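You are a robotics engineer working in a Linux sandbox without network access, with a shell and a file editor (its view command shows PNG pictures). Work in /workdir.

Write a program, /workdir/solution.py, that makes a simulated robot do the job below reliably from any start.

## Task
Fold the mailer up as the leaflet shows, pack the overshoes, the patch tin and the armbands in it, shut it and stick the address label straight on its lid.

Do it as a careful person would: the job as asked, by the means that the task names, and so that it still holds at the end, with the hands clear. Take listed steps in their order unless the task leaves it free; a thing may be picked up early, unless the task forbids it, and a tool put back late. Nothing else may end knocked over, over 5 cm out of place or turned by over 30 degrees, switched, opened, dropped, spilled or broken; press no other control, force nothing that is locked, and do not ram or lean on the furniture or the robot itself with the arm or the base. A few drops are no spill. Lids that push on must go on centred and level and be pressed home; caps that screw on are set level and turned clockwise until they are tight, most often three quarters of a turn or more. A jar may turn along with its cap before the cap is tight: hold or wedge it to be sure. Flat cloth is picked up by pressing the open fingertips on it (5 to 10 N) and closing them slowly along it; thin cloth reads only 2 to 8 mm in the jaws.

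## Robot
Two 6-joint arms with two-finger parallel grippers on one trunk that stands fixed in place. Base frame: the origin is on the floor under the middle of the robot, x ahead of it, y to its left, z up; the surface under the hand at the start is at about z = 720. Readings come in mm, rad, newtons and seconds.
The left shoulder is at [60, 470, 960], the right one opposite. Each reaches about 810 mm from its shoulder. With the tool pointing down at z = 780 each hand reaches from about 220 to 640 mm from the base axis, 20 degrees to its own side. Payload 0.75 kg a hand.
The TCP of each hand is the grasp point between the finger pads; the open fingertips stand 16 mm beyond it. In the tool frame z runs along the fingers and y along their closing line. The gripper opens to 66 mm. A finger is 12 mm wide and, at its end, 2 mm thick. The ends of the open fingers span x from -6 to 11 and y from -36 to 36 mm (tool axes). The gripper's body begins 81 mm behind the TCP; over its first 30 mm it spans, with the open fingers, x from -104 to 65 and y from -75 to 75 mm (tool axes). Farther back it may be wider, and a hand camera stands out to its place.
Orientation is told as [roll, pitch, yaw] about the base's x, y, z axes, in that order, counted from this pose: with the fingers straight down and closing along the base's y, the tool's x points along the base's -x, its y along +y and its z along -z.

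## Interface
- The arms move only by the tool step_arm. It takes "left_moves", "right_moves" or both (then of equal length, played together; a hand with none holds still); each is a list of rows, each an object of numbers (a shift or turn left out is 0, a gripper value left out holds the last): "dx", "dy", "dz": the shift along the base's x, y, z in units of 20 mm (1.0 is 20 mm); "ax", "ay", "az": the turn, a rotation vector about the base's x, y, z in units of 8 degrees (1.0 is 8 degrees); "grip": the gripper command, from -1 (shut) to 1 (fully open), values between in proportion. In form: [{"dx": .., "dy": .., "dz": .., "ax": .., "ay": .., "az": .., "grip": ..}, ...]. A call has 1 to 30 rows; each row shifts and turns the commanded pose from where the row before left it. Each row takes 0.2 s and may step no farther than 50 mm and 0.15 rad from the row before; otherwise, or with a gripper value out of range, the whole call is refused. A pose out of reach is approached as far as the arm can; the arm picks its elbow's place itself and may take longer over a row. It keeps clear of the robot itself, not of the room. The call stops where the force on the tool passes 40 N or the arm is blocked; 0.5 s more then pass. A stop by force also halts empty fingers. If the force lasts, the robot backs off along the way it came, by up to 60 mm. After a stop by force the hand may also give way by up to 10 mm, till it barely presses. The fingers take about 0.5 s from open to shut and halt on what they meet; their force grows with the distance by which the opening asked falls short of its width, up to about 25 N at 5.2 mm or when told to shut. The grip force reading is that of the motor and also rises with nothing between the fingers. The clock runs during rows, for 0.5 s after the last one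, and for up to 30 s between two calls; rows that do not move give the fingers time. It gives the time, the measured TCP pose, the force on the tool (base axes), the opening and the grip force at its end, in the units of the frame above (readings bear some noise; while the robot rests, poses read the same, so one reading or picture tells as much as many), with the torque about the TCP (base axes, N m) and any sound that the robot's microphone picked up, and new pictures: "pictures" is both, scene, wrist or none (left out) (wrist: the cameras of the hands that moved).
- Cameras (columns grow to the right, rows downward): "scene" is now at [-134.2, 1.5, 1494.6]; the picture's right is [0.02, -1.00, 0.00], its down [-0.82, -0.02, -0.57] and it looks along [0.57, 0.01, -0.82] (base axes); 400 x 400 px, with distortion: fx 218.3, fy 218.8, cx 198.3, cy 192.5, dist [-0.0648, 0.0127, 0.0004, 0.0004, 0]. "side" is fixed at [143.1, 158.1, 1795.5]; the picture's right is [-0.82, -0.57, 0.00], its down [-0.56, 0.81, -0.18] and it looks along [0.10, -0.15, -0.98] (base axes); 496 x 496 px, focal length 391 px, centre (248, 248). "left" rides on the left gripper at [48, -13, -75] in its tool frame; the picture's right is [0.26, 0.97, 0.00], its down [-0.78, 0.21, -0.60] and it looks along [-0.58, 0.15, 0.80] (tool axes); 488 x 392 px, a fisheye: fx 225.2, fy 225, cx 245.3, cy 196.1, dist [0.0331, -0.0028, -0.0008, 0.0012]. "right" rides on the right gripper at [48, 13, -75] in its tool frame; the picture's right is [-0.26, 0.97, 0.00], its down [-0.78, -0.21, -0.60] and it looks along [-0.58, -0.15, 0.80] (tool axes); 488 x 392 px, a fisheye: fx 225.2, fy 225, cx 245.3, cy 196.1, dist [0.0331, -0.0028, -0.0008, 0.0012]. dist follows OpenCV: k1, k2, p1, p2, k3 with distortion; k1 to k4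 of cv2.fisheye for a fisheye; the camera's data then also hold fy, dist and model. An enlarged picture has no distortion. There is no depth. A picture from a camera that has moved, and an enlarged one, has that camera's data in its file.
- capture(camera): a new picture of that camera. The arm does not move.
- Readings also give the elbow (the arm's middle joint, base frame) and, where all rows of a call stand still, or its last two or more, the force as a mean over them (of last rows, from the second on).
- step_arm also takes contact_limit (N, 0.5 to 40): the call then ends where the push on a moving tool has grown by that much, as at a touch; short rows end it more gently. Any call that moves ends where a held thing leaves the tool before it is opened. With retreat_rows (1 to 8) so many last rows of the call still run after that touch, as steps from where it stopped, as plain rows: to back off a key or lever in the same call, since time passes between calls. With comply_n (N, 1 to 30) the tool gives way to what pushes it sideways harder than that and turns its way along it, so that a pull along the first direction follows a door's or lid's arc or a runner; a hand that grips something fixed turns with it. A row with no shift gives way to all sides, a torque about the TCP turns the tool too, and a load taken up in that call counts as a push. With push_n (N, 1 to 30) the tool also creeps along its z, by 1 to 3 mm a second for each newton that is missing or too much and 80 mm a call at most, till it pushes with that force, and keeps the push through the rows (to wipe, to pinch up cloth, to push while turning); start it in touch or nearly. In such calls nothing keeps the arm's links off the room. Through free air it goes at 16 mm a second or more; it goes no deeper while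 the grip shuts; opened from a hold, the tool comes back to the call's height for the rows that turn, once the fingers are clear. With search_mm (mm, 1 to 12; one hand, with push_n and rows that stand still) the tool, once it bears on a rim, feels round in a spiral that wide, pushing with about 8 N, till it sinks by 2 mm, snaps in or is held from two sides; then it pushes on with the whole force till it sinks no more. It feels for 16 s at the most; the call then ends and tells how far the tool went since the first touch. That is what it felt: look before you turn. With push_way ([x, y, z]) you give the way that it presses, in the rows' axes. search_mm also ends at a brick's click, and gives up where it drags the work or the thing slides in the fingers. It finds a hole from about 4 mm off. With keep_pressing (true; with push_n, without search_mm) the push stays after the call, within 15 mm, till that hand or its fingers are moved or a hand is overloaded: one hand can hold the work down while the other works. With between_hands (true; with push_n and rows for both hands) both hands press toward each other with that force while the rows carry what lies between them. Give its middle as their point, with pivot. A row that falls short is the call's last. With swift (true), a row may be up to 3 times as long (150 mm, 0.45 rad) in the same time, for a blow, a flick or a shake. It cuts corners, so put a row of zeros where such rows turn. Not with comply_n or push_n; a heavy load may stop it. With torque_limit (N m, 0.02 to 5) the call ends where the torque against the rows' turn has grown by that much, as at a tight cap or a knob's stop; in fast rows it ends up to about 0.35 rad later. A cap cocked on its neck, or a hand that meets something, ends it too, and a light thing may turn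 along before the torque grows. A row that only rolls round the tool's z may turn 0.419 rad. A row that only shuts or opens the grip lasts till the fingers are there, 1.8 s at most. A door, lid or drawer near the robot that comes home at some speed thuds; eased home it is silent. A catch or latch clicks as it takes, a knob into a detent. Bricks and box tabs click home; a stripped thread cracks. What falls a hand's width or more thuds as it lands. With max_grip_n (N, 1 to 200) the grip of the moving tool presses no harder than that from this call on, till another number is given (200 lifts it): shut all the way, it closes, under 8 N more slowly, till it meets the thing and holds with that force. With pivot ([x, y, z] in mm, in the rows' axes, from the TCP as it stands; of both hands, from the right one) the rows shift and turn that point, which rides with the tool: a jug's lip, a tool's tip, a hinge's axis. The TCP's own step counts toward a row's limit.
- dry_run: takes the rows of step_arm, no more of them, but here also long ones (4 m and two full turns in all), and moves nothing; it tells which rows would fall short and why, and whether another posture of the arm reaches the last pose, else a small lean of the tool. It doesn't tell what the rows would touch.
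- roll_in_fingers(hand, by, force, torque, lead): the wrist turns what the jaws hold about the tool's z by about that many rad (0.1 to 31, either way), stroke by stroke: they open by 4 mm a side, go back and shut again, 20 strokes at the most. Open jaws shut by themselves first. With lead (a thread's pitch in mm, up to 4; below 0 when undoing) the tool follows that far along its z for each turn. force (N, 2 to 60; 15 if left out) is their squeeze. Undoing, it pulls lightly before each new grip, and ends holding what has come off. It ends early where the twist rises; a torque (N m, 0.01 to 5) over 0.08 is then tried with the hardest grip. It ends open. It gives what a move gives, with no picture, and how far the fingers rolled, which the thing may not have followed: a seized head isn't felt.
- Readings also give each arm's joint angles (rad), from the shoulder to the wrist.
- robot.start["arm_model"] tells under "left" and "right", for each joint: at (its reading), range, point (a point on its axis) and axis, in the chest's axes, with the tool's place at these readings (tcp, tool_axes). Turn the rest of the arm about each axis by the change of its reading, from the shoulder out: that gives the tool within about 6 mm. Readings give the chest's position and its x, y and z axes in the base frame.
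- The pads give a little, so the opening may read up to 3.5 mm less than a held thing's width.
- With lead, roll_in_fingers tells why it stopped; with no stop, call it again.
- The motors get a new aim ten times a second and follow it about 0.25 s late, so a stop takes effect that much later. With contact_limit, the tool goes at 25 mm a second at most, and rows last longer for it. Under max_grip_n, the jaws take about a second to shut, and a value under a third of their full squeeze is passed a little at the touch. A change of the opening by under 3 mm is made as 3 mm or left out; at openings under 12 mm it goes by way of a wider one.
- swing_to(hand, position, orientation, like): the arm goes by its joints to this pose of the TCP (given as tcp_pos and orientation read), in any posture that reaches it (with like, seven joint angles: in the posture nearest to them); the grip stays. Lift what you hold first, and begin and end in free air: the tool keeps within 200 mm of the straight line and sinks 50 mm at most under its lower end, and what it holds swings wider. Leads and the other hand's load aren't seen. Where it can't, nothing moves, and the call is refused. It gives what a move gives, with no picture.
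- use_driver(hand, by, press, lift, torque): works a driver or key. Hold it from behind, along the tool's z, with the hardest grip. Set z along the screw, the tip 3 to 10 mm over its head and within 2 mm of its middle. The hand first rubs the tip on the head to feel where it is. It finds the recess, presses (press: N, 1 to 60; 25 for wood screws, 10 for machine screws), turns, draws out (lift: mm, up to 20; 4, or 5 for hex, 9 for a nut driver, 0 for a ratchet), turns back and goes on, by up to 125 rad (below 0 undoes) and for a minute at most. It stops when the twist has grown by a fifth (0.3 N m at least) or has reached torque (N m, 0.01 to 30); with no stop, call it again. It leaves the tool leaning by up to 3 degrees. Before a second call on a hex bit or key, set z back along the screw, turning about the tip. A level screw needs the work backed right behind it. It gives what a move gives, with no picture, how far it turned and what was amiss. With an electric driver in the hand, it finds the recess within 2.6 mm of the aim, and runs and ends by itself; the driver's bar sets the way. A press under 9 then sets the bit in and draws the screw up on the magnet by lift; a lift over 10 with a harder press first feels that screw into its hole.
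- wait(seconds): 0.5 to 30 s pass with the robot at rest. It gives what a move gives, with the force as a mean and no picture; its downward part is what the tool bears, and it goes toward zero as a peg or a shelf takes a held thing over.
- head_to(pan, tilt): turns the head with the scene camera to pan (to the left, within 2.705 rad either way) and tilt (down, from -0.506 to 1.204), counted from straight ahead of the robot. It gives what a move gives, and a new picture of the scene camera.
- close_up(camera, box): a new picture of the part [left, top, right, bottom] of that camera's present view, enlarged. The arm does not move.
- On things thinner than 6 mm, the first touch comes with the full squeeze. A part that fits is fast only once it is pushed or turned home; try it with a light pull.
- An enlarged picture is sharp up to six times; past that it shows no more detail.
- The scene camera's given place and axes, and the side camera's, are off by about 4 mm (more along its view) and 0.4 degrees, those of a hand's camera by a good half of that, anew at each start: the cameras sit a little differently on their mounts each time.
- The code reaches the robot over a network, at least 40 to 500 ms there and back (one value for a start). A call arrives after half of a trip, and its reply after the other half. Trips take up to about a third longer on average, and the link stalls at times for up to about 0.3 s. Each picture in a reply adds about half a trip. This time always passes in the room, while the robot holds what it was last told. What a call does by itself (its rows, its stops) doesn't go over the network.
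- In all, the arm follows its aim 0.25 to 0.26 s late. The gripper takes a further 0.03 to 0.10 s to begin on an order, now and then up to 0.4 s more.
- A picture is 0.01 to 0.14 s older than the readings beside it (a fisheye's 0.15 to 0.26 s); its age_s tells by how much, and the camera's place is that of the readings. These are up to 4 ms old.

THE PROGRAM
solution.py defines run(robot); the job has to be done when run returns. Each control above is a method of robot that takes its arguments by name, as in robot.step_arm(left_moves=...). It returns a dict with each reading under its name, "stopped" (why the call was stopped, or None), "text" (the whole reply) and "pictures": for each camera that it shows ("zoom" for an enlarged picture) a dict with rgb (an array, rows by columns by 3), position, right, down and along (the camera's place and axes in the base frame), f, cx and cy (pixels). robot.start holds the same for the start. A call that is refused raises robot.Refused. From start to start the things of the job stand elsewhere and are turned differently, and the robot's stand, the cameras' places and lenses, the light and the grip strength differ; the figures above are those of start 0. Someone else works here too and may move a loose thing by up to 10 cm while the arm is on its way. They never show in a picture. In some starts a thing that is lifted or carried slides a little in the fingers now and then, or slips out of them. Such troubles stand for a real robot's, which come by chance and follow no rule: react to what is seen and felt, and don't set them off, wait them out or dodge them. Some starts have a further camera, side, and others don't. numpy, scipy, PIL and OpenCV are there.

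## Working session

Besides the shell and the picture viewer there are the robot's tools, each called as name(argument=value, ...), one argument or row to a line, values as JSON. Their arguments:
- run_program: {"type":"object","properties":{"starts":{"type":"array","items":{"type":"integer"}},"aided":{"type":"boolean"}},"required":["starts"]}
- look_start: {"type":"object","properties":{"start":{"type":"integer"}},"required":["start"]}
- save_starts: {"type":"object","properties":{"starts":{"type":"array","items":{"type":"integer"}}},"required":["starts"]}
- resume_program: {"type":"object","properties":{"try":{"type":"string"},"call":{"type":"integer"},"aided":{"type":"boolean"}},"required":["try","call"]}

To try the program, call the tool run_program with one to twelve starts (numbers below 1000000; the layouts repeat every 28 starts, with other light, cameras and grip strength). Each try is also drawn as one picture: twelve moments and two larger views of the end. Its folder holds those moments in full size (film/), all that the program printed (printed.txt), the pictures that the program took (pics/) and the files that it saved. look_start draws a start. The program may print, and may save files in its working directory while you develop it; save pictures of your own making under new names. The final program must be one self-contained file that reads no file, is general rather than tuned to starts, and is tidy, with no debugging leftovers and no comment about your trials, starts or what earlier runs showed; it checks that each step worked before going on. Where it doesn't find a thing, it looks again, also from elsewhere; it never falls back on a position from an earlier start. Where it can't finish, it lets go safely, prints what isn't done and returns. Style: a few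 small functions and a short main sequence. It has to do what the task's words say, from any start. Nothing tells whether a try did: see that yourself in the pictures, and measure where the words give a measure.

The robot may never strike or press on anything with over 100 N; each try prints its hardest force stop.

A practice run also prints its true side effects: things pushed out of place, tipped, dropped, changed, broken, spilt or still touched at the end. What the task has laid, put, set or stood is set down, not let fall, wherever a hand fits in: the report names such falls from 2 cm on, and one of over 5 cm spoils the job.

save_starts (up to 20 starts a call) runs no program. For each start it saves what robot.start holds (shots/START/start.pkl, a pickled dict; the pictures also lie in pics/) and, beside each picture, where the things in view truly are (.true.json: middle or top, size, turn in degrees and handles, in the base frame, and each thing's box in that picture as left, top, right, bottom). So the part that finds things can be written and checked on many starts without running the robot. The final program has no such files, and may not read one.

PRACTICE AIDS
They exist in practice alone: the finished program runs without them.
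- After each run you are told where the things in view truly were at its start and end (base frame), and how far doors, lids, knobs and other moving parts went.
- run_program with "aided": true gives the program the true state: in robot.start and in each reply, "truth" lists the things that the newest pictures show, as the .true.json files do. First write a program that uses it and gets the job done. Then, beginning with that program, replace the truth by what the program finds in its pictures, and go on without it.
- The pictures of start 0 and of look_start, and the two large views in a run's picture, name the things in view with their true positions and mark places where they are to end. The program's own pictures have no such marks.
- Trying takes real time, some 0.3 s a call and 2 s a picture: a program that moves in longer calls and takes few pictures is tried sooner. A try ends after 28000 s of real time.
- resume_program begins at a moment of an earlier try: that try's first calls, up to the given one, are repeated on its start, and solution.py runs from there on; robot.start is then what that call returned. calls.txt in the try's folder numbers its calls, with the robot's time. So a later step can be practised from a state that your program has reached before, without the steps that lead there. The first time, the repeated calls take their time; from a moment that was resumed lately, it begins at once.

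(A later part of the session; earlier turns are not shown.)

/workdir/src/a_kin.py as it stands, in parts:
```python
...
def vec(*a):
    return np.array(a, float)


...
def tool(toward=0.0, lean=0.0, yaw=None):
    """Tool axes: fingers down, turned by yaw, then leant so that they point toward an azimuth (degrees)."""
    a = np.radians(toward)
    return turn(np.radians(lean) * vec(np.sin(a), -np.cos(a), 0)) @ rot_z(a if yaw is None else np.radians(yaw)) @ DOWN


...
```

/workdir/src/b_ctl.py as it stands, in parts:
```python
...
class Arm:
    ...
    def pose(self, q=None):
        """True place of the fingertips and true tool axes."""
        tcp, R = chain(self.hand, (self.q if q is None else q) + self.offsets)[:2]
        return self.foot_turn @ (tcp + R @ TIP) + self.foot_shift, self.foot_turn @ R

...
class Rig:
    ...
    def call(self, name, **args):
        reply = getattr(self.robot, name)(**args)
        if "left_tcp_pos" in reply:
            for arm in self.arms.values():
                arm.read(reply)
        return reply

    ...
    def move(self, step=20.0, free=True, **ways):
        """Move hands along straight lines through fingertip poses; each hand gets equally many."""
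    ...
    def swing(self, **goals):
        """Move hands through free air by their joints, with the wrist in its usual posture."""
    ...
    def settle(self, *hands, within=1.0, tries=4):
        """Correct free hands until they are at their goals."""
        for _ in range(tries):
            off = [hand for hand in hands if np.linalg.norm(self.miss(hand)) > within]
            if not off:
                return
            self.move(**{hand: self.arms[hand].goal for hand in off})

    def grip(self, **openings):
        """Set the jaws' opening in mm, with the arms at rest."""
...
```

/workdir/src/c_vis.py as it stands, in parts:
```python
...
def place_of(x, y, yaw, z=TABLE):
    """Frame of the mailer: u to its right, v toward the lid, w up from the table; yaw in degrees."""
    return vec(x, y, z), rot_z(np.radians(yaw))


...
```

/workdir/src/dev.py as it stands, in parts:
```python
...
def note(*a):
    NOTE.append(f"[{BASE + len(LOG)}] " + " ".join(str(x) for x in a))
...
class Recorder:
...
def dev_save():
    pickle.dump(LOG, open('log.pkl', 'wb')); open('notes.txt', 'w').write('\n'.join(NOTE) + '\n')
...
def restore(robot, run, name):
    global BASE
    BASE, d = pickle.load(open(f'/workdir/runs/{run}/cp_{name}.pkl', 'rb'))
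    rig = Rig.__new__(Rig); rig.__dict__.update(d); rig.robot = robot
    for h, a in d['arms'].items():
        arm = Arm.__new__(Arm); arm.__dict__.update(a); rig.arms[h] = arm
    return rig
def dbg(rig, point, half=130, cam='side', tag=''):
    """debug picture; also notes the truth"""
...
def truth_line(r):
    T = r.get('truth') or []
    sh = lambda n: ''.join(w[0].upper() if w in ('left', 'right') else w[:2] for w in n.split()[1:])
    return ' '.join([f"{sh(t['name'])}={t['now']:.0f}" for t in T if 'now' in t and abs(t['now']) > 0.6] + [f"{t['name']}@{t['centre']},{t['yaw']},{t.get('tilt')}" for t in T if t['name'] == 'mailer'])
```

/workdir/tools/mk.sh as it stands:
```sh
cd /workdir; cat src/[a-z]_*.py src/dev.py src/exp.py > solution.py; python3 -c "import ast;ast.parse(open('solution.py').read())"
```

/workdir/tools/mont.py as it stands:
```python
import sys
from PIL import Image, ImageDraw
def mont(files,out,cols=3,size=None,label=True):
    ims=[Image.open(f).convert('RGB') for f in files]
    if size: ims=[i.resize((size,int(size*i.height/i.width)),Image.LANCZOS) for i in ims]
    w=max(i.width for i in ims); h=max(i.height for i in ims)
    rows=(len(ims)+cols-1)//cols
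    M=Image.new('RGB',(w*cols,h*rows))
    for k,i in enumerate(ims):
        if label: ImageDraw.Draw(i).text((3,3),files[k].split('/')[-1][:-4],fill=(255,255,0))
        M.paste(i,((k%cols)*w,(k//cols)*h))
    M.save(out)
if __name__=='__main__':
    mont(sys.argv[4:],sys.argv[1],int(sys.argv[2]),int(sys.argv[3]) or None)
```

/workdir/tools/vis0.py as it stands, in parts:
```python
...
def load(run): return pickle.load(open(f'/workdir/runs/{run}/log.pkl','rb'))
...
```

```bash
cd /workdir && ls runs/003_start0/pics runs/004_start0/pics | head -60; python3 tools/mont.py /tmp/m.png 3 500 runs/008_start9/pics/002_scene.png runs/008_start9/pics/004_zoom.png runs/008_start9/pics/000_side.png runs/008_start9/pics/011_right.png runs/008_start9/pics/018_right.png runs/008_start9/pics/078_right.png
```

```text
runs/003_start0/pics:
000_left.json
000_left.png
000_right.json
000_right.png
000_scene.json
000_scene.png
000_side.json
000_side.png
002_scene.json
002_scene.png
003_zoom.json
003_zoom.png
004_zoom.json
004_zoom.png
005_zoom.json
005_zoom.png
006_zoom.json
006_zoom.png
007_zoom.json
007_zoom.png
008_zoom.json
008_zoom.png
009_zoom.json
009_zoom.png
010_zoom.json
010_zoom.png
011_zoom.json
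011_zoom.png
012_right.json
012_right.png
013_scene.json
013_scene.png
014_zoom.json
014_zoom.png

runs/004_start0/pics:
000_left.json
000_left.png
000_right.json
000_right.png
000_scene.json
000_scene.png
000_side.json
000_side.png
001_scene.json
001_scene.png
003_right.json
003_right.png
006_zoom.json
006_zoom.png
007_zoom.json
007_zoom.png
008_zoom.json
008_zoom.png
009_right.json
009_right.png
012_zoom.json
012_zoom.png
013_zoom.json
```

View /tmp/m.png

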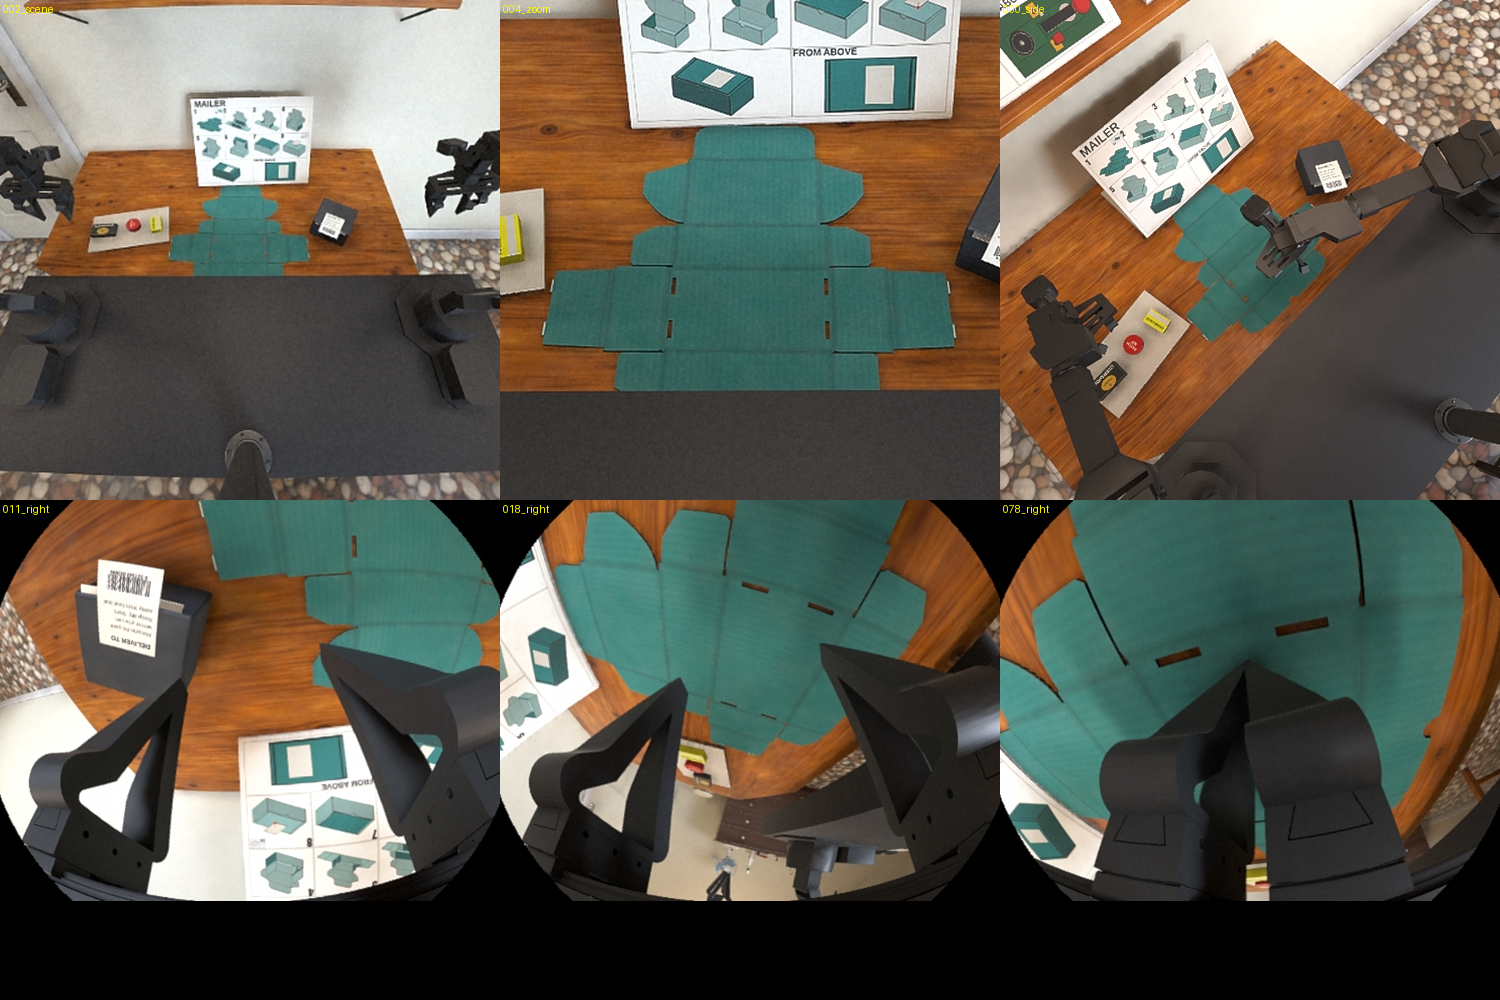

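```bash
cd /workdir && python3 tools/mont.py /tmp/m.png 4 400 runs/003_start0/pics/00[3-9]_zoom.png runs/003_start0/pics/01[014]_zoom.png runs/004_start0/pics/00[678]_zoom.png runs/004_start0/pics/01[23]_zoom.png; python3 - <<'E'
import json
T=json.load(open('/workdir/shots/9/pics/000_scene.true.json'))
for t in T['things']: print({k:v for k,v in t.items() if k!='box'})
E
```

```text
{'name': 'mailer', 'centre': [333.0, 29.0, 721.0], 'size': [186.0, 108.0, 3.0], 'yaw': -91.0, 'tilt': 0, 'foot_top_z': [720.0, 723.0]}
{'name': 'overshoes', 'centre': [394.0, 490.0, 737.0], 'size': [85.0, 48.0, 17.0], 'yaw': 93.0, 'tilt': 0, 'foot_top_z': [729.0, 746.0]}
{'name': 'mailer inside', 'top': [337.0, 29.0, 723.0], 'size': [142.0, 81.0], 'yaw': -91.0}
{'name': 'patch tin', 'centre': [415.0, 392.0, 737.0], 'size': [48.0, 48.0, 16.0], 'yaw': 9.0, 'tilt': 0, 'foot_top_z': [729.0, 745.0]}
{'name': 'armbands', 'centre': [418.0, 314.0, 737.0], 'size': [60.0, 36.0, 16.0], 'yaw': 14.0, 'tilt': 0, 'foot_top_z': [729.0, 745.0]}
{'name': 'address label', 'centre': [368.0, -263.0, 795.0], 'size': [60.0, 80.0, 0.0], 'yaw': -118.0, 'tilt': 0, 'foot_top_z': [794.0, 796.0]}
{'name': 'mailer front wall', 'centre': [247.0, 30.0, 721.0], 'moves': 'turns', 'axis': [0.01, 1.0, 0.0], 'pivot': [279.0, 30.0, 721.0], 'now': 0.0, 'shut_open': [90.0, 0.0]}
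{'name': 'mailer right front ear', 'centre': [247.0, -83.0, 721.0], 'handles': [[251.0, -102.0, 721.0]], 'moves': 'turns', 'axis': [-1.0, 0.01, 0.0], 'pivot': [245.0, -59.0, 721.0], 'now': -0.0, 'shut_open': [90.0, 0.0]}
{'name': 'small order board', 'centre': [408.0, 406.0, 724.0], 'size': [150.0, 270.0, 9.0], 'yaw': 9.0, 'tilt': 0, 'foot_top_z': [720.0, 729.0]}
{'name': 'mailer right outer wall', 'centre': [331.0, -96.0, 721.0], 'moves': 'turns', 'axis': [-1.0, 0.01, 0.0], 'pivot': [332.0, -64.0, 721.0], 'now': -0.0, 'shut_open': [90.0, 0.0]}
{'name': 'mailer back wall', 'centre': [418.0, 29.0, 721.0], 'moves': 'turns', 'axis': [-0.01, -1.0, 0.0], 'pivot': [387.0, 29.0, 721.0], 'now': -0.0, 'shut_open': [90.0, 0.0]}
{'name': 'mailer left front ear', 'centre': [250.0, 144.0, 721.0], 'handles': [[254.0, 162.0, 721.0]], 'moves': 'turns', 'axis': [1.0, -0.01, 0.0], 'pivot': [247.0, 120.0, 721.0], 'now': -0.0, 'shut_open': [90.0, 0.0]}
{'name': 'mailer left outer wall', 'centre': [334.0, 154.0, 721.0], 'moves': 'turns', 'axis': [1.0, -0.01, 0.0], 'pivot': [334.0, 123.0, 721.0], 'now': -0.0, 'shut_open': [90.0, 0.0]}
{'name': 'mailer right wall top', 'centre': [331.0, -130.0, 721.0], 'moves': 'turns', 'axis': [-1.0, 0.01, 0.0], 'pivot': [331.0, -127.0, 721.0], 'now': 0.0, 'shut_open': [90.0, 0.0]}
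{'name': 'mailer right back ear', 'centre': [416.0, -85.0, 721.0], 'handles': [[412.0, -103.0, 721.0]], 'moves': 'turns', 'axis': [-1.0, 0.01, 0.0], 'pivot': [418.0, -61.0, 721.0], 'now': 0.0, 'shut_open': [90.0, 0.0]}
{'name': 'mailer left wall top', 'centre': [334.0, 189.0, 721.0], 'moves': 'turns', 'axis': [1.0, -0.01, 0.0], 'pivot': [334.0, 186.0, 721.0], 'now': 0.0, 'shut_open': [90.0, 0.0]}
```

View /tmp/m.png

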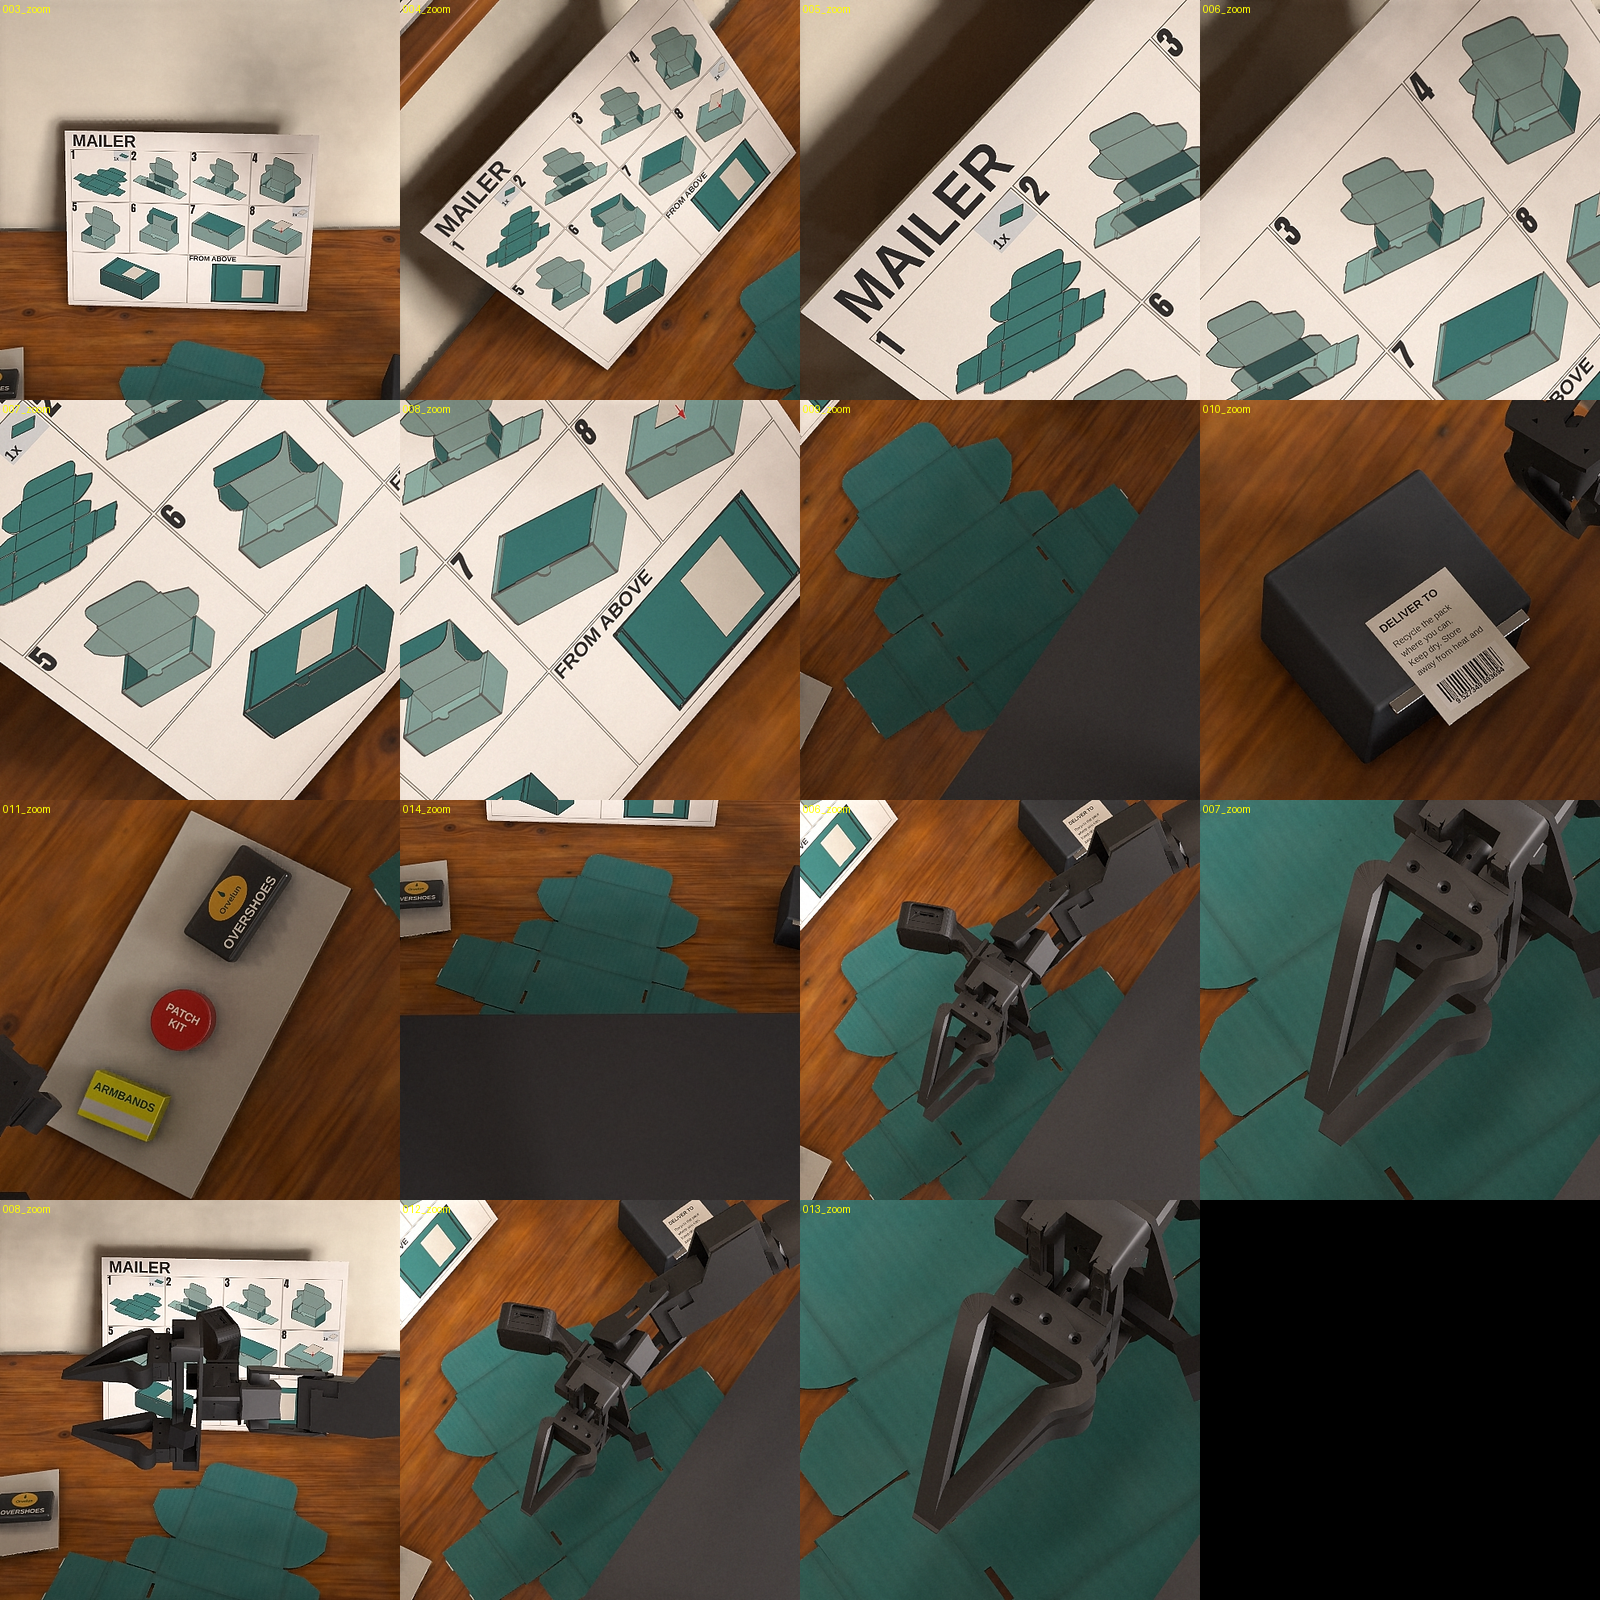

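```bash
cd /workdir && cat > src/exp.py <<'E'
def finger(p, R, gap, which):
    return p - R @ vec(0, which * gap / 2, 0), R
def run(robot):
    robot=Recorder(robot); rig=restore(robot,'008_start9','cal')
    try:
        at,R=place_of(*rig.blank)
        P=lambda *a: at+R@vec(*a)
        rig.grip(left=24,right=0)
        Rr=tool(80,25,90); Rl=tool(-90,30,0)
        F=lambda *a: finger(P(*a),Rl,24,1)
        rig.swing(right=(P(20,20,60),Rr),left=F(-150,85,60))
        rig.move(right=(P(20,20,10),Rr),left=F(-146,85,10)); rig.settle('left','right')
        rig.move(right=(P(20,20,-3),Rr),left=F(-146,85,0),free=False,step=5)
        def rep(tag,pic=True):
            a=rig.arms['left']; p,Rt=a.pose(); p=p+Rt@vec(0,12,0)
            note(tag,R.T@(p-at),a.force,rig.arms['right'].force)
            if pic: dbg(rig,P(-100,70,0),90,tag='      ')
        rep('down')
        for u,z in((-139,0),(-134,0),(-134,4),(-133,8),(-128,10),(-120,12),(-105,20)):
            rig.move(left=F(u,85,z),free=False,step=3); rep(f'{u},{z}')
        for u,z in((-92,30),(-75,28),(-62,20),(-52,10)):
            rig.move(left=F(u,85,z),free=False,step=6); rep(f'{u},{z}')
            rig.move(left=F(-115,85,25),free=False,step=10); rep('rel')
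            rig.call('wait',seconds=3); rep('rel+3')
        rig.move(left=F(-130,85,80),right=(P(20,20,60),Rr))
        rig.call('wait',seconds=20); rep('rel+20')
    except Exception: traceback.print_exc()
    finally: dev_save()
E
sh tools/mk.sh
```

```text
(no output)
```

resume_program(
  try="008_start9",
  call=51,
  aided=true,
)

```text
start 9: the program ran to its end; ended at 159 s after 50 calls; force stops 0; side effects: none; picture: runs/009_start9/film.png
truly, at the start (base frame, mm): mailer middle [333.0, 29.0, 721.0], turned -91.0 degrees; overshoes middle [394.0, 490.0, 737.0], turned 93.0 degrees; mailer inside top [337.0, 29.0, 723.0], turned -91.0 degrees; patch tin middle [415.0, 392.0, 737.0], turned 9.0 degrees; armbands middle [418.0, 314.0, 737.0], turned 14.0 degrees; address label middle [368.0, -263.0, 795.0], turned -118.0 degrees; mailer front wall middle [247.0, 30.0, 721.0], turned to 0.0 degrees (shut 90.0, open 0.0); mailer right front ear middle [247.0, -83.0, 721.0], turned to -0.0 degrees (shut 90.0, open 0.0); small order board middle [408.0, 406.0, 724.0], turned 9.0 degrees; mailer right outer wall middle [331.0, -96.0, 721.0], turned to -0.0 degrees (shut 90.0, open 0.0); mailer back wall middle [418.0, 29.0, 721.0], turned to -0.0 degrees (shut 90.0, open 0.0); mailer left front ear middle [250.0, 144.0, 721.0], turned to -0.0 degrees (shut 90.0, open 0.0); mailer left outer wall middle [334.0, 154.0, 721.0], turned to -0.0 degrees (shut 90.0, open 0.0); mailer right wall top middle [331.0, -130.0, 721.0], turned to 0.0 degrees (shut 90.0, open 0.0); mailer right back ear middle [416.0, -85.0, 721.0], turned to 0.0 degrees (shut 90.0, open 0.0); mailer left wall top middle [334.0, 189.0, 721.0], turned to 0.0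 degrees (shut 90.0, open 0.0)
truly, at the end (base frame, mm): mailer middle [334.0, 28.0, 722.0], turned -93.0 degrees; overshoes middle [394.0, 490.0, 737.0], turned 93.0 degrees; mailer inside top [338.0, 28.0, 723.0], turned -93.0 degrees; patch tin middle [415.0, 392.0, 737.0], turned 9.0 degrees; armbands middle [418.0, 314.0, 737.0], turned 14.0 degrees; address label middle [368.0, -263.0, 795.0], turned -118.0 degrees; mailer left back ear middle [423.0, 138.0, 722.0], turned to 0.0 degrees (shut 90.0, open 0.0); mailer back wall middle [420.0, 24.0, 722.0], turned to 0.0 degrees (shut 90.0, open 0.0); mailer left outer wall middle [340.0, 153.0, 722.0], turned to -0.0 degrees (shut 90.0, open 0.0); mailer left wall top middle [341.0, 188.0, 721.0], turned to 0.0 degrees (shut 90.0, open 0.0); mailer right outer wall middle [328.0, -97.0, 722.0], turned to 0.1 degrees (shut 90.0, open 0.0); mailer front wall middle [249.0, 32.0, 722.0], turned to 0.0 degrees (shut 90.0, open 0.0); mailer left lid wing middle [508.0, 125.0, 722.0], turned to 0.0 degrees (shut 90.0, open 0.0); mailer right back ear middle [413.0, -90.0, 722.0], turned to 0.0 degrees (shut 90.0, open 0.0); mailer left inner wall middle [343.0, 222.0, 722.0], turned to 0.0 degrees (shut 90.0, open 0.0); mailer right front ear middle [245.0, -82.0, 722.0], turned to 0.0 degrees (shut 90.0, open 0.0)
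truly, parts that move: mailer front wall turns from 90 (shut) to 0 (open) degrees: 0 at the start, 0 to 0 on the way, 0 at the end; mailer right front ear turns from 90 (shut) to 0 (open) degrees: -0 at the start, -0 to -0 on the way, 0 at the end; mailer right outer wall turns from 90 (shut) to 0 (open) degrees: -0 at the start, -0 to 0.2 on the way, 0.1 at the end; mailer back wall turns from 90 (shut) to 0 (open) degrees: -0 at the start, -0 to -0 on the way, 0 at the end; mailer left front ear turns from 90 (shut) to 0 (open) degrees: -0 at the start, -0 to -0 on the way, -0 at the end; mailer left outer wall turns from 90 (shut) to 0 (open) degrees: -0 at the start, -0 to -0 on the way, -0 at the end; mailer right wall top turns from 90 (shut) to 0 (open) degrees: 0 at the start, 0 to 0 on the way, 0 at the end; mailer right back ear turns from 90 (shut) to 0 (open) degrees: 0 at the start, 0 to 0 on the way, 0 at the end
```

```bash
cd /workdir && cat runs/009_start9/notes.txt; python3 tools/mont.py /tmp/m.png 5 320 $(ls runs/009_start9/pics/*_zoom.png | head -10)
```

```text
[59] down [-144.7   87.2    1. ] [-8.5  6.   6.7] [ -9.4 -11.6  11.6]
[60]        mailer@[333.0, 31.0, 721.0],-91.0,0
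[61] -139,0 [-140.9   87.7    0.9] [-12.3  14.   14.9] [ -7.2 -11.   10.9]
[62]        mailer@[333.0, 31.0, 721.0],-91.0,0
[63] -134,0 [-138.1   89.5    0.9] [-9.7 14.3 14. ] [-7.1 -9.5 10. ]
[64]        mailer@[334.0, 30.0, 721.0],-91.0,0
[65] -134,4 [-138.1   87.9    1.7] [ 12.4  -3.3 -10.1] [ -6.6 -10.2  11.3]
[66]        Lbaea=1 mailer@[334.0, 30.0, 721.0],-91.0,0
[67] -133,8 [-137.6   87.6    5.3] [-3.1  7.6 -8.7] [-6.1 -8.9 10.8]
[68]        Lbaea=5 mailer@[334.0, 30.0, 721.0],-91.0,0
[69] -128,10 [-135.1   89.8    8. ] [-0.9 10.2 -6.5] [-5.1 -9.1  9.3]
[70]        Lbaea=8 mailer@[335.0, 29.0, 721.0],-92.0,0
[71] -120,12 [-118.2   87.3   13.8] [-9.2  5.6  1.9] [-4.4 -7.4 10.2]
[72]        mailer@[335.0, 28.0, 721.0],-93.0,0
[73] -105,20 [-102.9   85.5   20.4] [-3.6  2.1 -6.6] [-4.4 -7.5  9.7]
[74]        mailer@[335.0, 28.0, 721.0],-93.0,0
[75] -92,30 [-90.6  86.   29.7] [-2.3  2.8 -7.2] [-3.9 -6.4 10.4]
[76]        mailer@[335.0, 28.0, 721.0],-93.0,0
[77] rel [-114.    85.3   23.7] [11.7 -7.7 -9.6] [-3.6 -6.3  9.7]
[78]        mailer@[335.0, 29.0, 721.0],-93.0,0
[79] rel+3 [-114.9   85.1   23.9] [ 8.4 -5.  -7.6] [-3.  -6.  10.1]
[80]        mailer@[335.0, 29.0, 721.0],-93.0,0
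[81] -75,28 [-74.2  84.3  27.9] [-12.2   9.    3.9] [-2.7 -6.   9.9]
[82]        mailer@[335.0, 29.0, 721.0],-93.0,0
[83] rel [-115.    84.5   25.6] [12.4 -7.7 -7.9] [-3.2 -5.7 10.2]
[84]        mailer@[335.0, 29.0, 721.0],-93.0,0
[85] rel+3 [-115.6   84.5   26. ] [ 9.3 -7.2 -7.4] [-2.9 -5.1  9.3]
[86]        mailer@[335.0, 29.0, 721.0],-93.0,0
[87] -62,20 [-61.3  84.3  20.7] [-11.1   8.8   4.5] [-2.2 -4.6  9.7]
[88]        mailer@[335.0, 29.0, 721.0],-93.0,0
[89] rel [-112.6   84.7   24.5] [11.3 -7.5 -8.2] [-2.8 -4.2  9.6]
[90]        mailer@[335.0, 29.0, 721.0],-93.0,0
[91] rel+3 [-113.5   84.1   24.7] [ 8.9 -6.2 -7.8] [-0.8 -3.6  9.4]
[92]        mailer@[335.0, 29.0, 721.0],-93.0,0
[93] -52,10 [-50.9  86.5   8.9] [-11.3   8.8   4.7] [-2.2 -3.9 10. ]
[94]        mailer@[335.0, 29.0, 721.0],-93.0,0
[95] rel [-114.1   84.5   24.8] [10.5 -8.8 -8.2] [-0.5 -4.3  9.7]
[96]        mailer@[335.0, 29.0, 721.0],-93.0,0
[97] rel+3 [-115.3   84.    25.1] [ 9.1 -6.4 -8. ] [-1.3 -3.5 10. ]
[98]        mailer@[335.0, 29.0, 721.0],-93.0,0
[100] rel+20 [-129.    84.2   83.1] [ 3.5 -2.9 -4.9] [ 3.1  4.2 -3.7]
[101]        mailer@[334.0, 28.0, 722.0],-93.0,0
```

View /tmp/m.png

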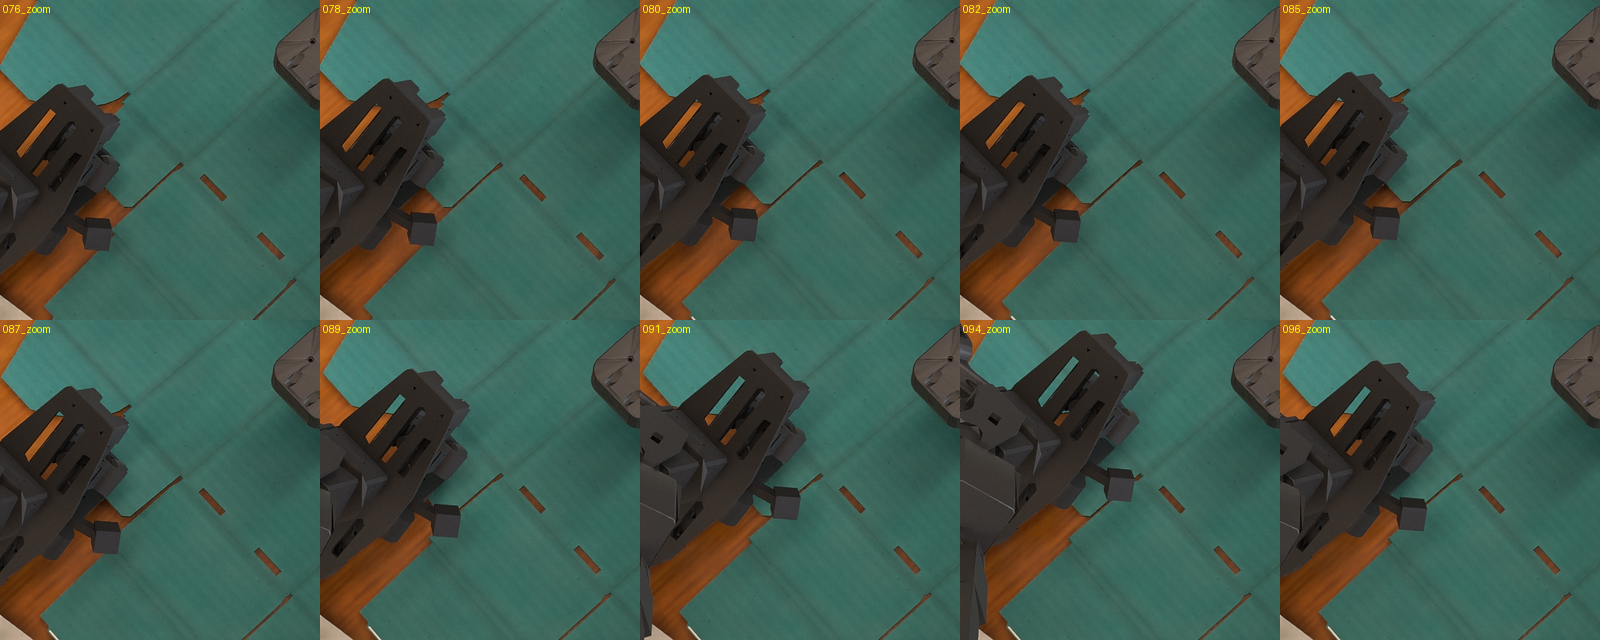

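```bash
cd /workdir && cat > src/exp.py <<'E'
def finger(p, R, gap, which):
    return p - R @ vec(0, which * gap / 2, 0), R
def run(robot):
    robot=Recorder(robot); rig=restore(robot,'008_start9','cal')
    try:
        at,R=place_of(*rig.blank)
        P=lambda *a: at+R@vec(*a)
        G=40
        rig.grip(left=G,right=0)
        Rr=tool(80,25,90)
        F=lambda u,z,lean: finger(P(u,82,z),tool(-90,lean,0),G,1)
        rig.swing(right=(P(20,82,60),Rr),left=F(-150,60,10))
        rig.move(right=(P(20,82,10),Rr)); rig.settle('right')
        rig.move(right=(P(20,82,-6),Rr),free=False,step=5)
        def rep(tag,pic=True):
            a=rig.arms['left']; p,Rt=a.pose(); p=p+Rt@vec(0,G/2,0)
            r=rig.call('close_up',camera='side',box=[180,200,300,320])
            note(tag,R.T@(p-at),a.force,truth_line(r))
        for lean in (10,):
            rig.move(left=F(-146,10,lean)); rig.settle('left')
            rig.move(left=F(-146,-2,lean),free=False,step=5); rep('down')
            for u,z,l in((-135,-2,lean),(-135,5,lean),(-134,10,lean+10),(-131,15,lean+20),(-127,18,lean+30),(-120,18,lean+30),(-105,20,lean+30)):
                rig.move(left=F(u,z,l),free=False,step=5); rep(f'{u},{z}')
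        rig.grip(left=0); G=0
        for u,z in((-92,30),(-75,28),(-62,20),(-52,10)):
            rig.move(left=F(u,z,30),free=False,step=6); rep(f'{u},{z}')
            rig.move(left=F(-125,15,30),free=False,step=10); rep('rel')
        rig.move(left=F(-130,80,30),right=(P(20,82,60),Rr))
        rig.call('wait',seconds=20); rep('rel+20')
    except Exception: traceback.print_exc()
    finally: dev_save()
E
sh tools/mk.sh
```

```text
(no output)
```

resume_program(
  try="008_start9",
  call=51,
  aided=true,
)

```text
start 9: the program ran to its end; ended at 154 s after 48 calls; force stops 0; side effects: none; picture: runs/010_start9/film.png
truly, at the start (base frame, mm): mailer middle [333.0, 29.0, 721.0], turned -91.0 degrees; overshoes middle [394.0, 490.0, 737.0], turned 93.0 degrees; mailer inside top [337.0, 29.0, 723.0], turned -91.0 degrees; patch tin middle [415.0, 392.0, 737.0], turned 9.0 degrees; armbands middle [418.0, 314.0, 737.0], turned 14.0 degrees; address label middle [368.0, -263.0, 795.0], turned -118.0 degrees; mailer front wall middle [247.0, 30.0, 721.0], turned to 0.0 degrees (shut 90.0, open 0.0); mailer right front ear middle [247.0, -83.0, 721.0], turned to -0.0 degrees (shut 90.0, open 0.0); small order board middle [408.0, 406.0, 724.0], turned 9.0 degrees; mailer right outer wall middle [331.0, -96.0, 721.0], turned to -0.0 degrees (shut 90.0, open 0.0); mailer back wall middle [418.0, 29.0, 721.0], turned to -0.0 degrees (shut 90.0, open 0.0); mailer left front ear middle [250.0, 144.0, 721.0], turned to -0.0 degrees (shut 90.0, open 0.0); mailer left outer wall middle [334.0, 154.0, 721.0], turned to -0.0 degrees (shut 90.0, open 0.0); mailer right wall top middle [331.0, -130.0, 721.0], turned to 0.0 degrees (shut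 90.0, open 0.0); mailer right back ear middle [416.0, -85.0, 721.0], turned to 0.0 degrees (shut 90.0, open 0.0); mailer left wall top middle [334.0, 189.0, 721.0], turned to 0.0 degrees (shut 90.0, open 0.0)
truly, at the end (base frame, mm): mailer middle [337.0, 19.0, 722.0], turned -92.0 degrees; overshoes middle [394.0, 490.0, 737.0], turned 93.0 degrees; mailer inside top [341.0, 19.0, 723.0], turned -92.0 degrees; patch tin middle [415.0, 392.0, 737.0], turned 9.0 degrees; armbands middle [418.0, 314.0, 737.0], turned 14.0 degrees; address label middle [368.0, -263.0, 795.0], turned -118.0 degrees; mailer back wall middle [423.0, 16.0, 721.0], turned to -0.0 degrees (shut 90.0, open 0.0); mailer left back ear middle [426.0, 130.0, 723.0], turned to 4.4 degrees (shut 90.0, open 0.0); mailer lid middle [507.0, 13.0, 722.0], turned to 0.0 degrees (shut 90.0, open 0.0); mailer left wall top middle [343.0, 179.0, 722.0], turned to -0.0 degrees (shut 90.0, open 0.0); mailer left outer wall middle [342.0, 144.0, 722.0], turned to 0.0 degrees (shut 90.0, open 0.0); mailer right back ear middle [417.0, -98.0, 722.0], turned to 0.1 degrees (shut 90.0, open 0.0); mailer left inner wall middle [345.0, 213.0, 722.0], turned to -0.0 degrees (shut 90.0, open 0.0); mailer left lid wing middle [511.0, 118.0, 722.0], turned to 0.2 degrees (shut 90.0, open 0.0); mailer right lid wing middle [503.0, -92.0, 722.0], turned to 0.0 degrees (shut 90.0, open 0.0); mailer right outer wall middle [332.0, -106.0, 722.0], turned to 0.0 degrees (shut 90.0, open 0.0)
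truly, parts that move: mailer front wall turns from 90 (shut) to 0 (open) degrees: 0 at the start, 0 to 0 on the way, 0 at the end; mailer right front ear turns from 90 (shut) to 0 (open) degrees: -0 at the start, -0 to -0 on the way, -0 at the end; mailer right outer wall turns from 90 (shut) to 0 (open) degrees: -0 at the start, -0 to 0.2 on the way, 0 at the end; mailer back wall turns from 90 (shut) to 0 (open) degrees: -0 at the start, -0 to -0 on the way, -0 at the end; mailer left front ear turns from 90 (shut) to 0 (open) degrees: -0 at the start, -0 to -0 on the way, -0 at the end; mailer left outer wall turns from 90 (shut) to 0 (open) degrees: -0 at the start, -0 to 0.1 on the way, 0 at the end; mailer right wall top turns from 90 (shut) to 0 (open) degrees: 0 at the start, 0 to 0 on the way, 0 at the end; mailer right back ear turns from 90 (shut) to 0 (open) degrees: 0 at the start, 0 to 0.1 on the way, 0.1 at the end
```

```bash
cd /workdir && cat runs/$(ls runs | tail -1)/notes.txt
```

```text
[65] down [-144.3   83.5   -0.3] [-9.8  7.5  8.3] mailer@[335.0, 33.0, 722.0],-90.0,0
[67] -135,-2 [-141.    84.6    0. ] [-15.8  19.6  12.3] mailer@[335.0, 32.0, 722.0],-91.0,0
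[69] -135,5 [-141.1   84.9    1.1] [12.  -2.6 -9.7] Lbaea=2 mailer@[335.0, 32.0, 722.0],-91.0,0
[71] -134,10 [-140.6   84.3    6. ] [12.7 -3.  -7.8] Lbaea=6 mailer@[335.0, 32.0, 722.0],-90.0,0
[73] -131,15 [-139.4   85.2    9.9] [11.2  0.  -9.2] Lbaea=11 mailer@[336.0, 32.0, 722.0],-91.0,0
[75] -127,18 [-135.2   88.    14.8] [3.8 6.6 5. ] Lbaea=17 mailer@[337.0, 29.0, 722.0],-91.0,0
[77] -120,18 [-130.8   91.7   17.2] [-10.6  17.4   9.6] Lbaea=19 mailer@[339.0, 26.0, 722.0],-92.0,0
[79] -105,20 [-104.4   85.8   20.4] [-10.2   6.4   5.4] Lbaea=4 mailer@[339.0, 20.0, 721.0],-92.0,0
[82] -92,30 [-91.   85.2  30.4] [-1.7  2.2 -7.2] Lbaea=4 mailer@[339.0, 20.0, 722.0],-92.0,0
[84] rel [-123.2   84.6   15.4] [ 3.7 -2.6  4.3] Lbaea=4 mailer@[339.0, 20.0, 722.0],-92.0,0
[86] -75,28 [-74.7  84.1  28.7] [-11.5   7.9   4.2] Lbaea=4 mailer@[339.0, 20.0, 722.0],-92.0,0
[88] rel [-124.4   84.2   15.9] [11.4 -6.4 -9.4] Lbaea=4 mailer@[339.0, 20.0, 722.0],-92.0,0
[90] -62,20 [-61.   82.8  19. ] [-11.2   8.2   4.4] Lbaea=4 mailer@[339.0, 20.0, 722.0],-92.0,0
[92] rel [-123.5   84.2   15.8] [12.3 -7.4 -9.6] Lbaea=4 mailer@[339.0, 20.0, 722.0],-92.0,0
[94] -52,10 [-50.7  84.1  10.9] [-11.3   8.3   5.3] Lbaea=4 mailer@[339.0, 20.0, 721.0],-92.0,0
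[96] rel [-123.6   84.6   16.7] [11.  -8.1 -7.9] Lbaea=4 mailer@[339.0, 20.0, 721.0],-92.0,0
[99] rel+20 [-129.5   84.6   86.7] [ 3.2 -1.8 -4. ] Lbaea=4 mailer@[337.0, 19.0, 722.0],-92.0,0
```

```bash
cd /workdir && cat > src/exp.py <<'E'
def finger(p, R, gap, which):
    return p - R @ vec(0, which * gap / 2, 0), R
def run(robot):
    robot=Recorder(robot); rig=restore(robot,'008_start9','cal')
    try:
        at,R=place_of(*rig.blank)
        at=at+vec(2,3,0)
        P=lambda *a: at+R@vec(*a)
        G=40
        rig.grip(left=G,right=0)
        Rr=tool(80,25,90)
        F=lambda u,z,lean: finger(P(u,80,z),tool(-90,lean,0),G,1)
        rig.swing(right=(P(20,82,60),Rr),left=F(-150,60,10))
        rig.move(right=(P(20,82,10),Rr)); rig.settle('right')
        rig.move(right=(P(20,82,-6),Rr),free=False,step=5)
        def rep(tag,pic=True):
            a=rig.arms['left']; p,Rt=a.pose(); p=p+Rt@vec(0,G/2,0)
            r=rig.call('close_up',camera='side',box=[180,200,300,320])
            note(tag,R.T@(p-at),a.force,truth_line(r))
        lean=10
        rig.move(left=F(-146,10,lean)); rig.settle('left')
        rig.move(left=F(-146,-2,lean),free=False,step=5); rep('down')
        rig.move(left=F(-134,-1,lean),free=False,step=5); rep('in')
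        A=lambda t,r=44: F(-90-r*np.cos(np.radians(t)),1.5+r*np.sin(np.radians(t)),lean)
        for t in (15,30,45,60):
            rig.move(left=[A(t-10),A(t-5),A(t)],free=False,step=5); rep(t)
        rig.move(left=A(60,65),free=False); rep('rel')
        rig.call('wait',seconds=10); rep('rel+10')
        rig.move(left=F(-160,40,30)); rig.grip(left=0); G=0
        rig.move(left=F(-160,8,35))
        for u,z in((-110,10),(-92,30),(-75,28),(-62,20),(-52,10)):
            rig.move(left=F(u,z,35),free=False,step=6); rep(f'{u},{z}')
            rig.move(left=[F(-95,35,35),F(-135,15,35)],free=False,step=10); rep('rel')
        rig.move(left=F(-150,80,30),right=(P(20,82,60),Rr))
        rig.call('wait',seconds=20); rep('rel+20')
        rig.call('wait',seconds=30); rep('rel+50')
    except Exception: traceback.print_exc()
    finally: dev_save()
E
sh tools/mk.sh
```

```text
(no output)
```

resume_program(
  try="008_start9",
  call=51,
  aided=true,
)

```text
start 9: the program ran to its end; ended at 206 s after 56 calls; force stops 0; side effects: none; picture: runs/011_start9/film.png
truly, at the start (base frame, mm): mailer middle [333.0, 29.0, 721.0], turned -91.0 degrees; overshoes middle [394.0, 490.0, 737.0], turned 93.0 degrees; mailer inside top [337.0, 29.0, 723.0], turned -91.0 degrees; patch tin middle [415.0, 392.0, 737.0], turned 9.0 degrees; armbands middle [418.0, 314.0, 737.0], turned 14.0 degrees; address label middle [368.0, -263.0, 795.0], turned -118.0 degrees; mailer front wall middle [247.0, 30.0, 721.0], turned to 0.0 degrees (shut 90.0, open 0.0); mailer right front ear middle [247.0, -83.0, 721.0], turned to -0.0 degrees (shut 90.0, open 0.0); small order board middle [408.0, 406.0, 724.0], turned 9.0 degrees; mailer right outer wall middle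 [331.0, -96.0, 721.0], turned to -0.0 degrees (shut 90.0, open 0.0); mailer back wall middle [418.0, 29.0, 721.0], turned to -0.0 degrees (shut 90.0, open 0.0); mailer left front ear middle [250.0, 144.0, 721.0], turned to -0.0 degrees (shut 90.0, open 0.0); mailer left outer wall middle [334.0, 154.0, 721.0], turned to -0.0 degrees (shut 90.0, open 0.0); mailer right wall top middle [331.0, -130.0, 721.0], turned to 0.0 degrees (shut 90.0, open 0.0); mailer right back ear middle [416.0, -85.0, 721.0], turned to 0.0 degrees (shut 90.0, open 0.0); mailer left wall top middle [334.0, 189.0, 721.0], turned to 0.0 degrees (shut 90.0, open 0.0)
truly, at the end (base frame, mm): mailer middle [338.0, 24.0, 722.0], turned -93.0 degrees; overshoes middle [394.0, 490.0, 737.0], turned 93.0 degrees; mailer inside top [342.0, 23.0, 723.0], turned -93.0 degrees; patch tin middle [415.0, 392.0, 737.0], turned 9.0 degrees; armbands middle [418.0, 314.0, 737.0], turned 14.0 degrees; address label middle [368.0, -263.0, 795.0], turned -118.0 degrees; mailer back wall middle [424.0, 19.0, 722.0], turned to -0.0 degrees (shut 90.0, open 0.0); mailer left back ear middle [428.0, 110.0, 745.0], turned to 86.5 degrees (shut 90.0, open 0.0); mailer lid middle [507.0, 14.0, 721.0], turned to 0.0 degrees (shut 90.0, open 0.0); mailer left wall top middle [348.0, 183.0, 722.0], turned to -0.0 degrees (shut 90.0, open 0.0); mailer left inner wall middle [350.0, 217.0, 722.0], turned to -0.0 degrees (shut 90.0, open 0.0); mailer right back ear middle [416.0, -95.0, 722.0], turned to 0.1 degrees (shut 90.0, open 0.0); mailer left outer wall middle [346.0, 148.0, 722.0], turned to 0.0 degrees (shut 90.0, open 0.0); mailer left lid wing middle [514.0, 119.0, 722.0], turned to 0.1 degrees (shut 90.0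, open 0.0); mailer right lid wing middle [501.0, -91.0, 722.0], turned to 0.1 degrees (shut 90.0, open 0.0); mailer right outer wall middle [331.0, -101.0, 722.0], turned to 0.0 degrees (shut 90.0, open 0.0)
truly, parts that move: mailer front wall turns from 90 (shut) to 0 (open) degrees: 0 at the start, 0 to 0 on the way, 0 at the end; mailer right front ear turns from 90 (shut) to 0 (open) degrees: -0 at the start, -0 to -0 on the way, -0 at the end; mailer right outer wall turns from 90 (shut) to 0 (open) degrees: -0 at the start, -0 to -0 on the way, 0 at the end; mailer back wall turns from 90 (shut) to 0 (open) degrees: -0 at the start, -0 to 0.1 on the way, -0 at the end; mailer left front ear turns from 90 (shut) to 0 (open) degrees: -0 at the start, -0 to -0 on the way, -0 at the end; mailer left outer wall turns from 90 (shut) to 0 (open) degrees: -0 at the start, -0 to -0 on the way, 0 at the end; mailer right wall top turns from 90 (shut) to 0 (open) degrees: 0 at the start, 0 to 0 on the way, 0 at the end; mailer right back ear turns from 90 (shut) to 0 (open) degrees: 0 at the start, 0 to 0.1 on the way, 0.1 at the end
```

```bash
cd /workdir && cat runs/$(ls runs | tail -1)/notes.txt
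```

```text
[65] down [-146.1   80.5   -0.3] [-16.7  10.9  12. ] mailer@[335.0, 33.0, 722.0],-91.0,0
[67] in [-139.4   82.3   -0.1] [-12.7  14.2   7.4] mailer@[335.0, 33.0, 722.0],-91.0,0
[69] 15 [-138.7   82.3    7.5] [-1.2  6.8 -8.6] Lbaea=9 mailer@[335.0, 33.0, 722.0],-91.0,0
[71] 30 [-136.4   82.5   17.4] [-3.5 10.1 -7. ] Lbaea=20 mailer@[335.0, 33.0, 722.0],-91.0,0
[73] 45 [-129.4   82.7   29.7] [-5.5 10.7 -3.4] Lbaea=37 mailer@[336.0, 33.0, 722.0],-91.0,0
[75] 60 [-116.6   83.8   42.1] [-11.5  13.5   5.5] Lbaea=57 mailer@[336.0, 33.0, 722.0],-91.0,0
[77] rel [-123.7   81.6   54.7] [11.1 -9.7 -5.5] Lbaea=26 mailer@[336.0, 33.0, 722.0],-91.0,0
[79] rel+10 [-125.3   80.9   56.1] [ 6.  -5.6 -5.5] Lbaea=26 mailer@[336.0, 34.0, 722.0],-91.0,0
[84] -110,10 [-123.3   92.6   12. ] [-10.9  22.8  13.1] Lbaea=30 mailer@[341.0, 27.0, 722.0],-93.0,0
[86] rel [-135.1   80.6   15.1] [ 3.1 -1.8  3.5] Lbaea=28 mailer@[341.0, 24.0, 722.0],-92.0,0
[88] -92,30 [-92.   84.2  34.5] [-10.1   7.    0.8] Lbaea=73 mailer@[342.0, 24.0, 722.0],-93.0,0
[90] rel [-133.3   82.6   14.8] [ 2.6 -2.3  3. ] Lbaea=35 mailer@[342.0, 24.0, 722.0],-93.0,0
[92] -75,28 [-76.8  83.5  26.8] [-8.3  8.8  5.3] Lbaea=100 mailer@[342.0, 24.0, 722.0],-93.0,0
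[94] rel [-134.9   81.8   15.3] [ 2.9 -2.   3.8] Lbaea=49 mailer@[342.0, 25.0, 722.0],-93.0,0
[96] -62,20 [-64.3  85.1  17.9] [-9.4  9.7  5.8] Lbaea=134 mailer@[342.0, 25.0, 722.0],-93.0,0
[98] rel [-134.5   81.4   14.6] [ 2.9 -2.4  4.8] Lbaea=68 mailer@[342.0, 25.0, 722.0],-93.0,0
[100] -52,10 [-52.8  83.    9.6] [-10.4  10.1   6.7] Lbaea=166 mailer@[342.0, 25.0, 722.0],-93.0,0
[102] rel [-134.9   82.9   15.4] [ 2.3 -1.7  4.4] Lbaea=86 mailer@[342.0, 25.0, 722.0],-93.0,0
[105] rel+20 [-147.4   86.8   87.2] [ 2.5 -1.3 -4.3] Lbaea=86 mailer@[338.0, 24.0, 722.0],-93.0,0
[107] rel+50 [-146.8   87.6   90.7] [ 1.2 -0.9 -2.4] Lbaea=86 mailer@[338.0, 24.0, 722.0],-93.0,0
```

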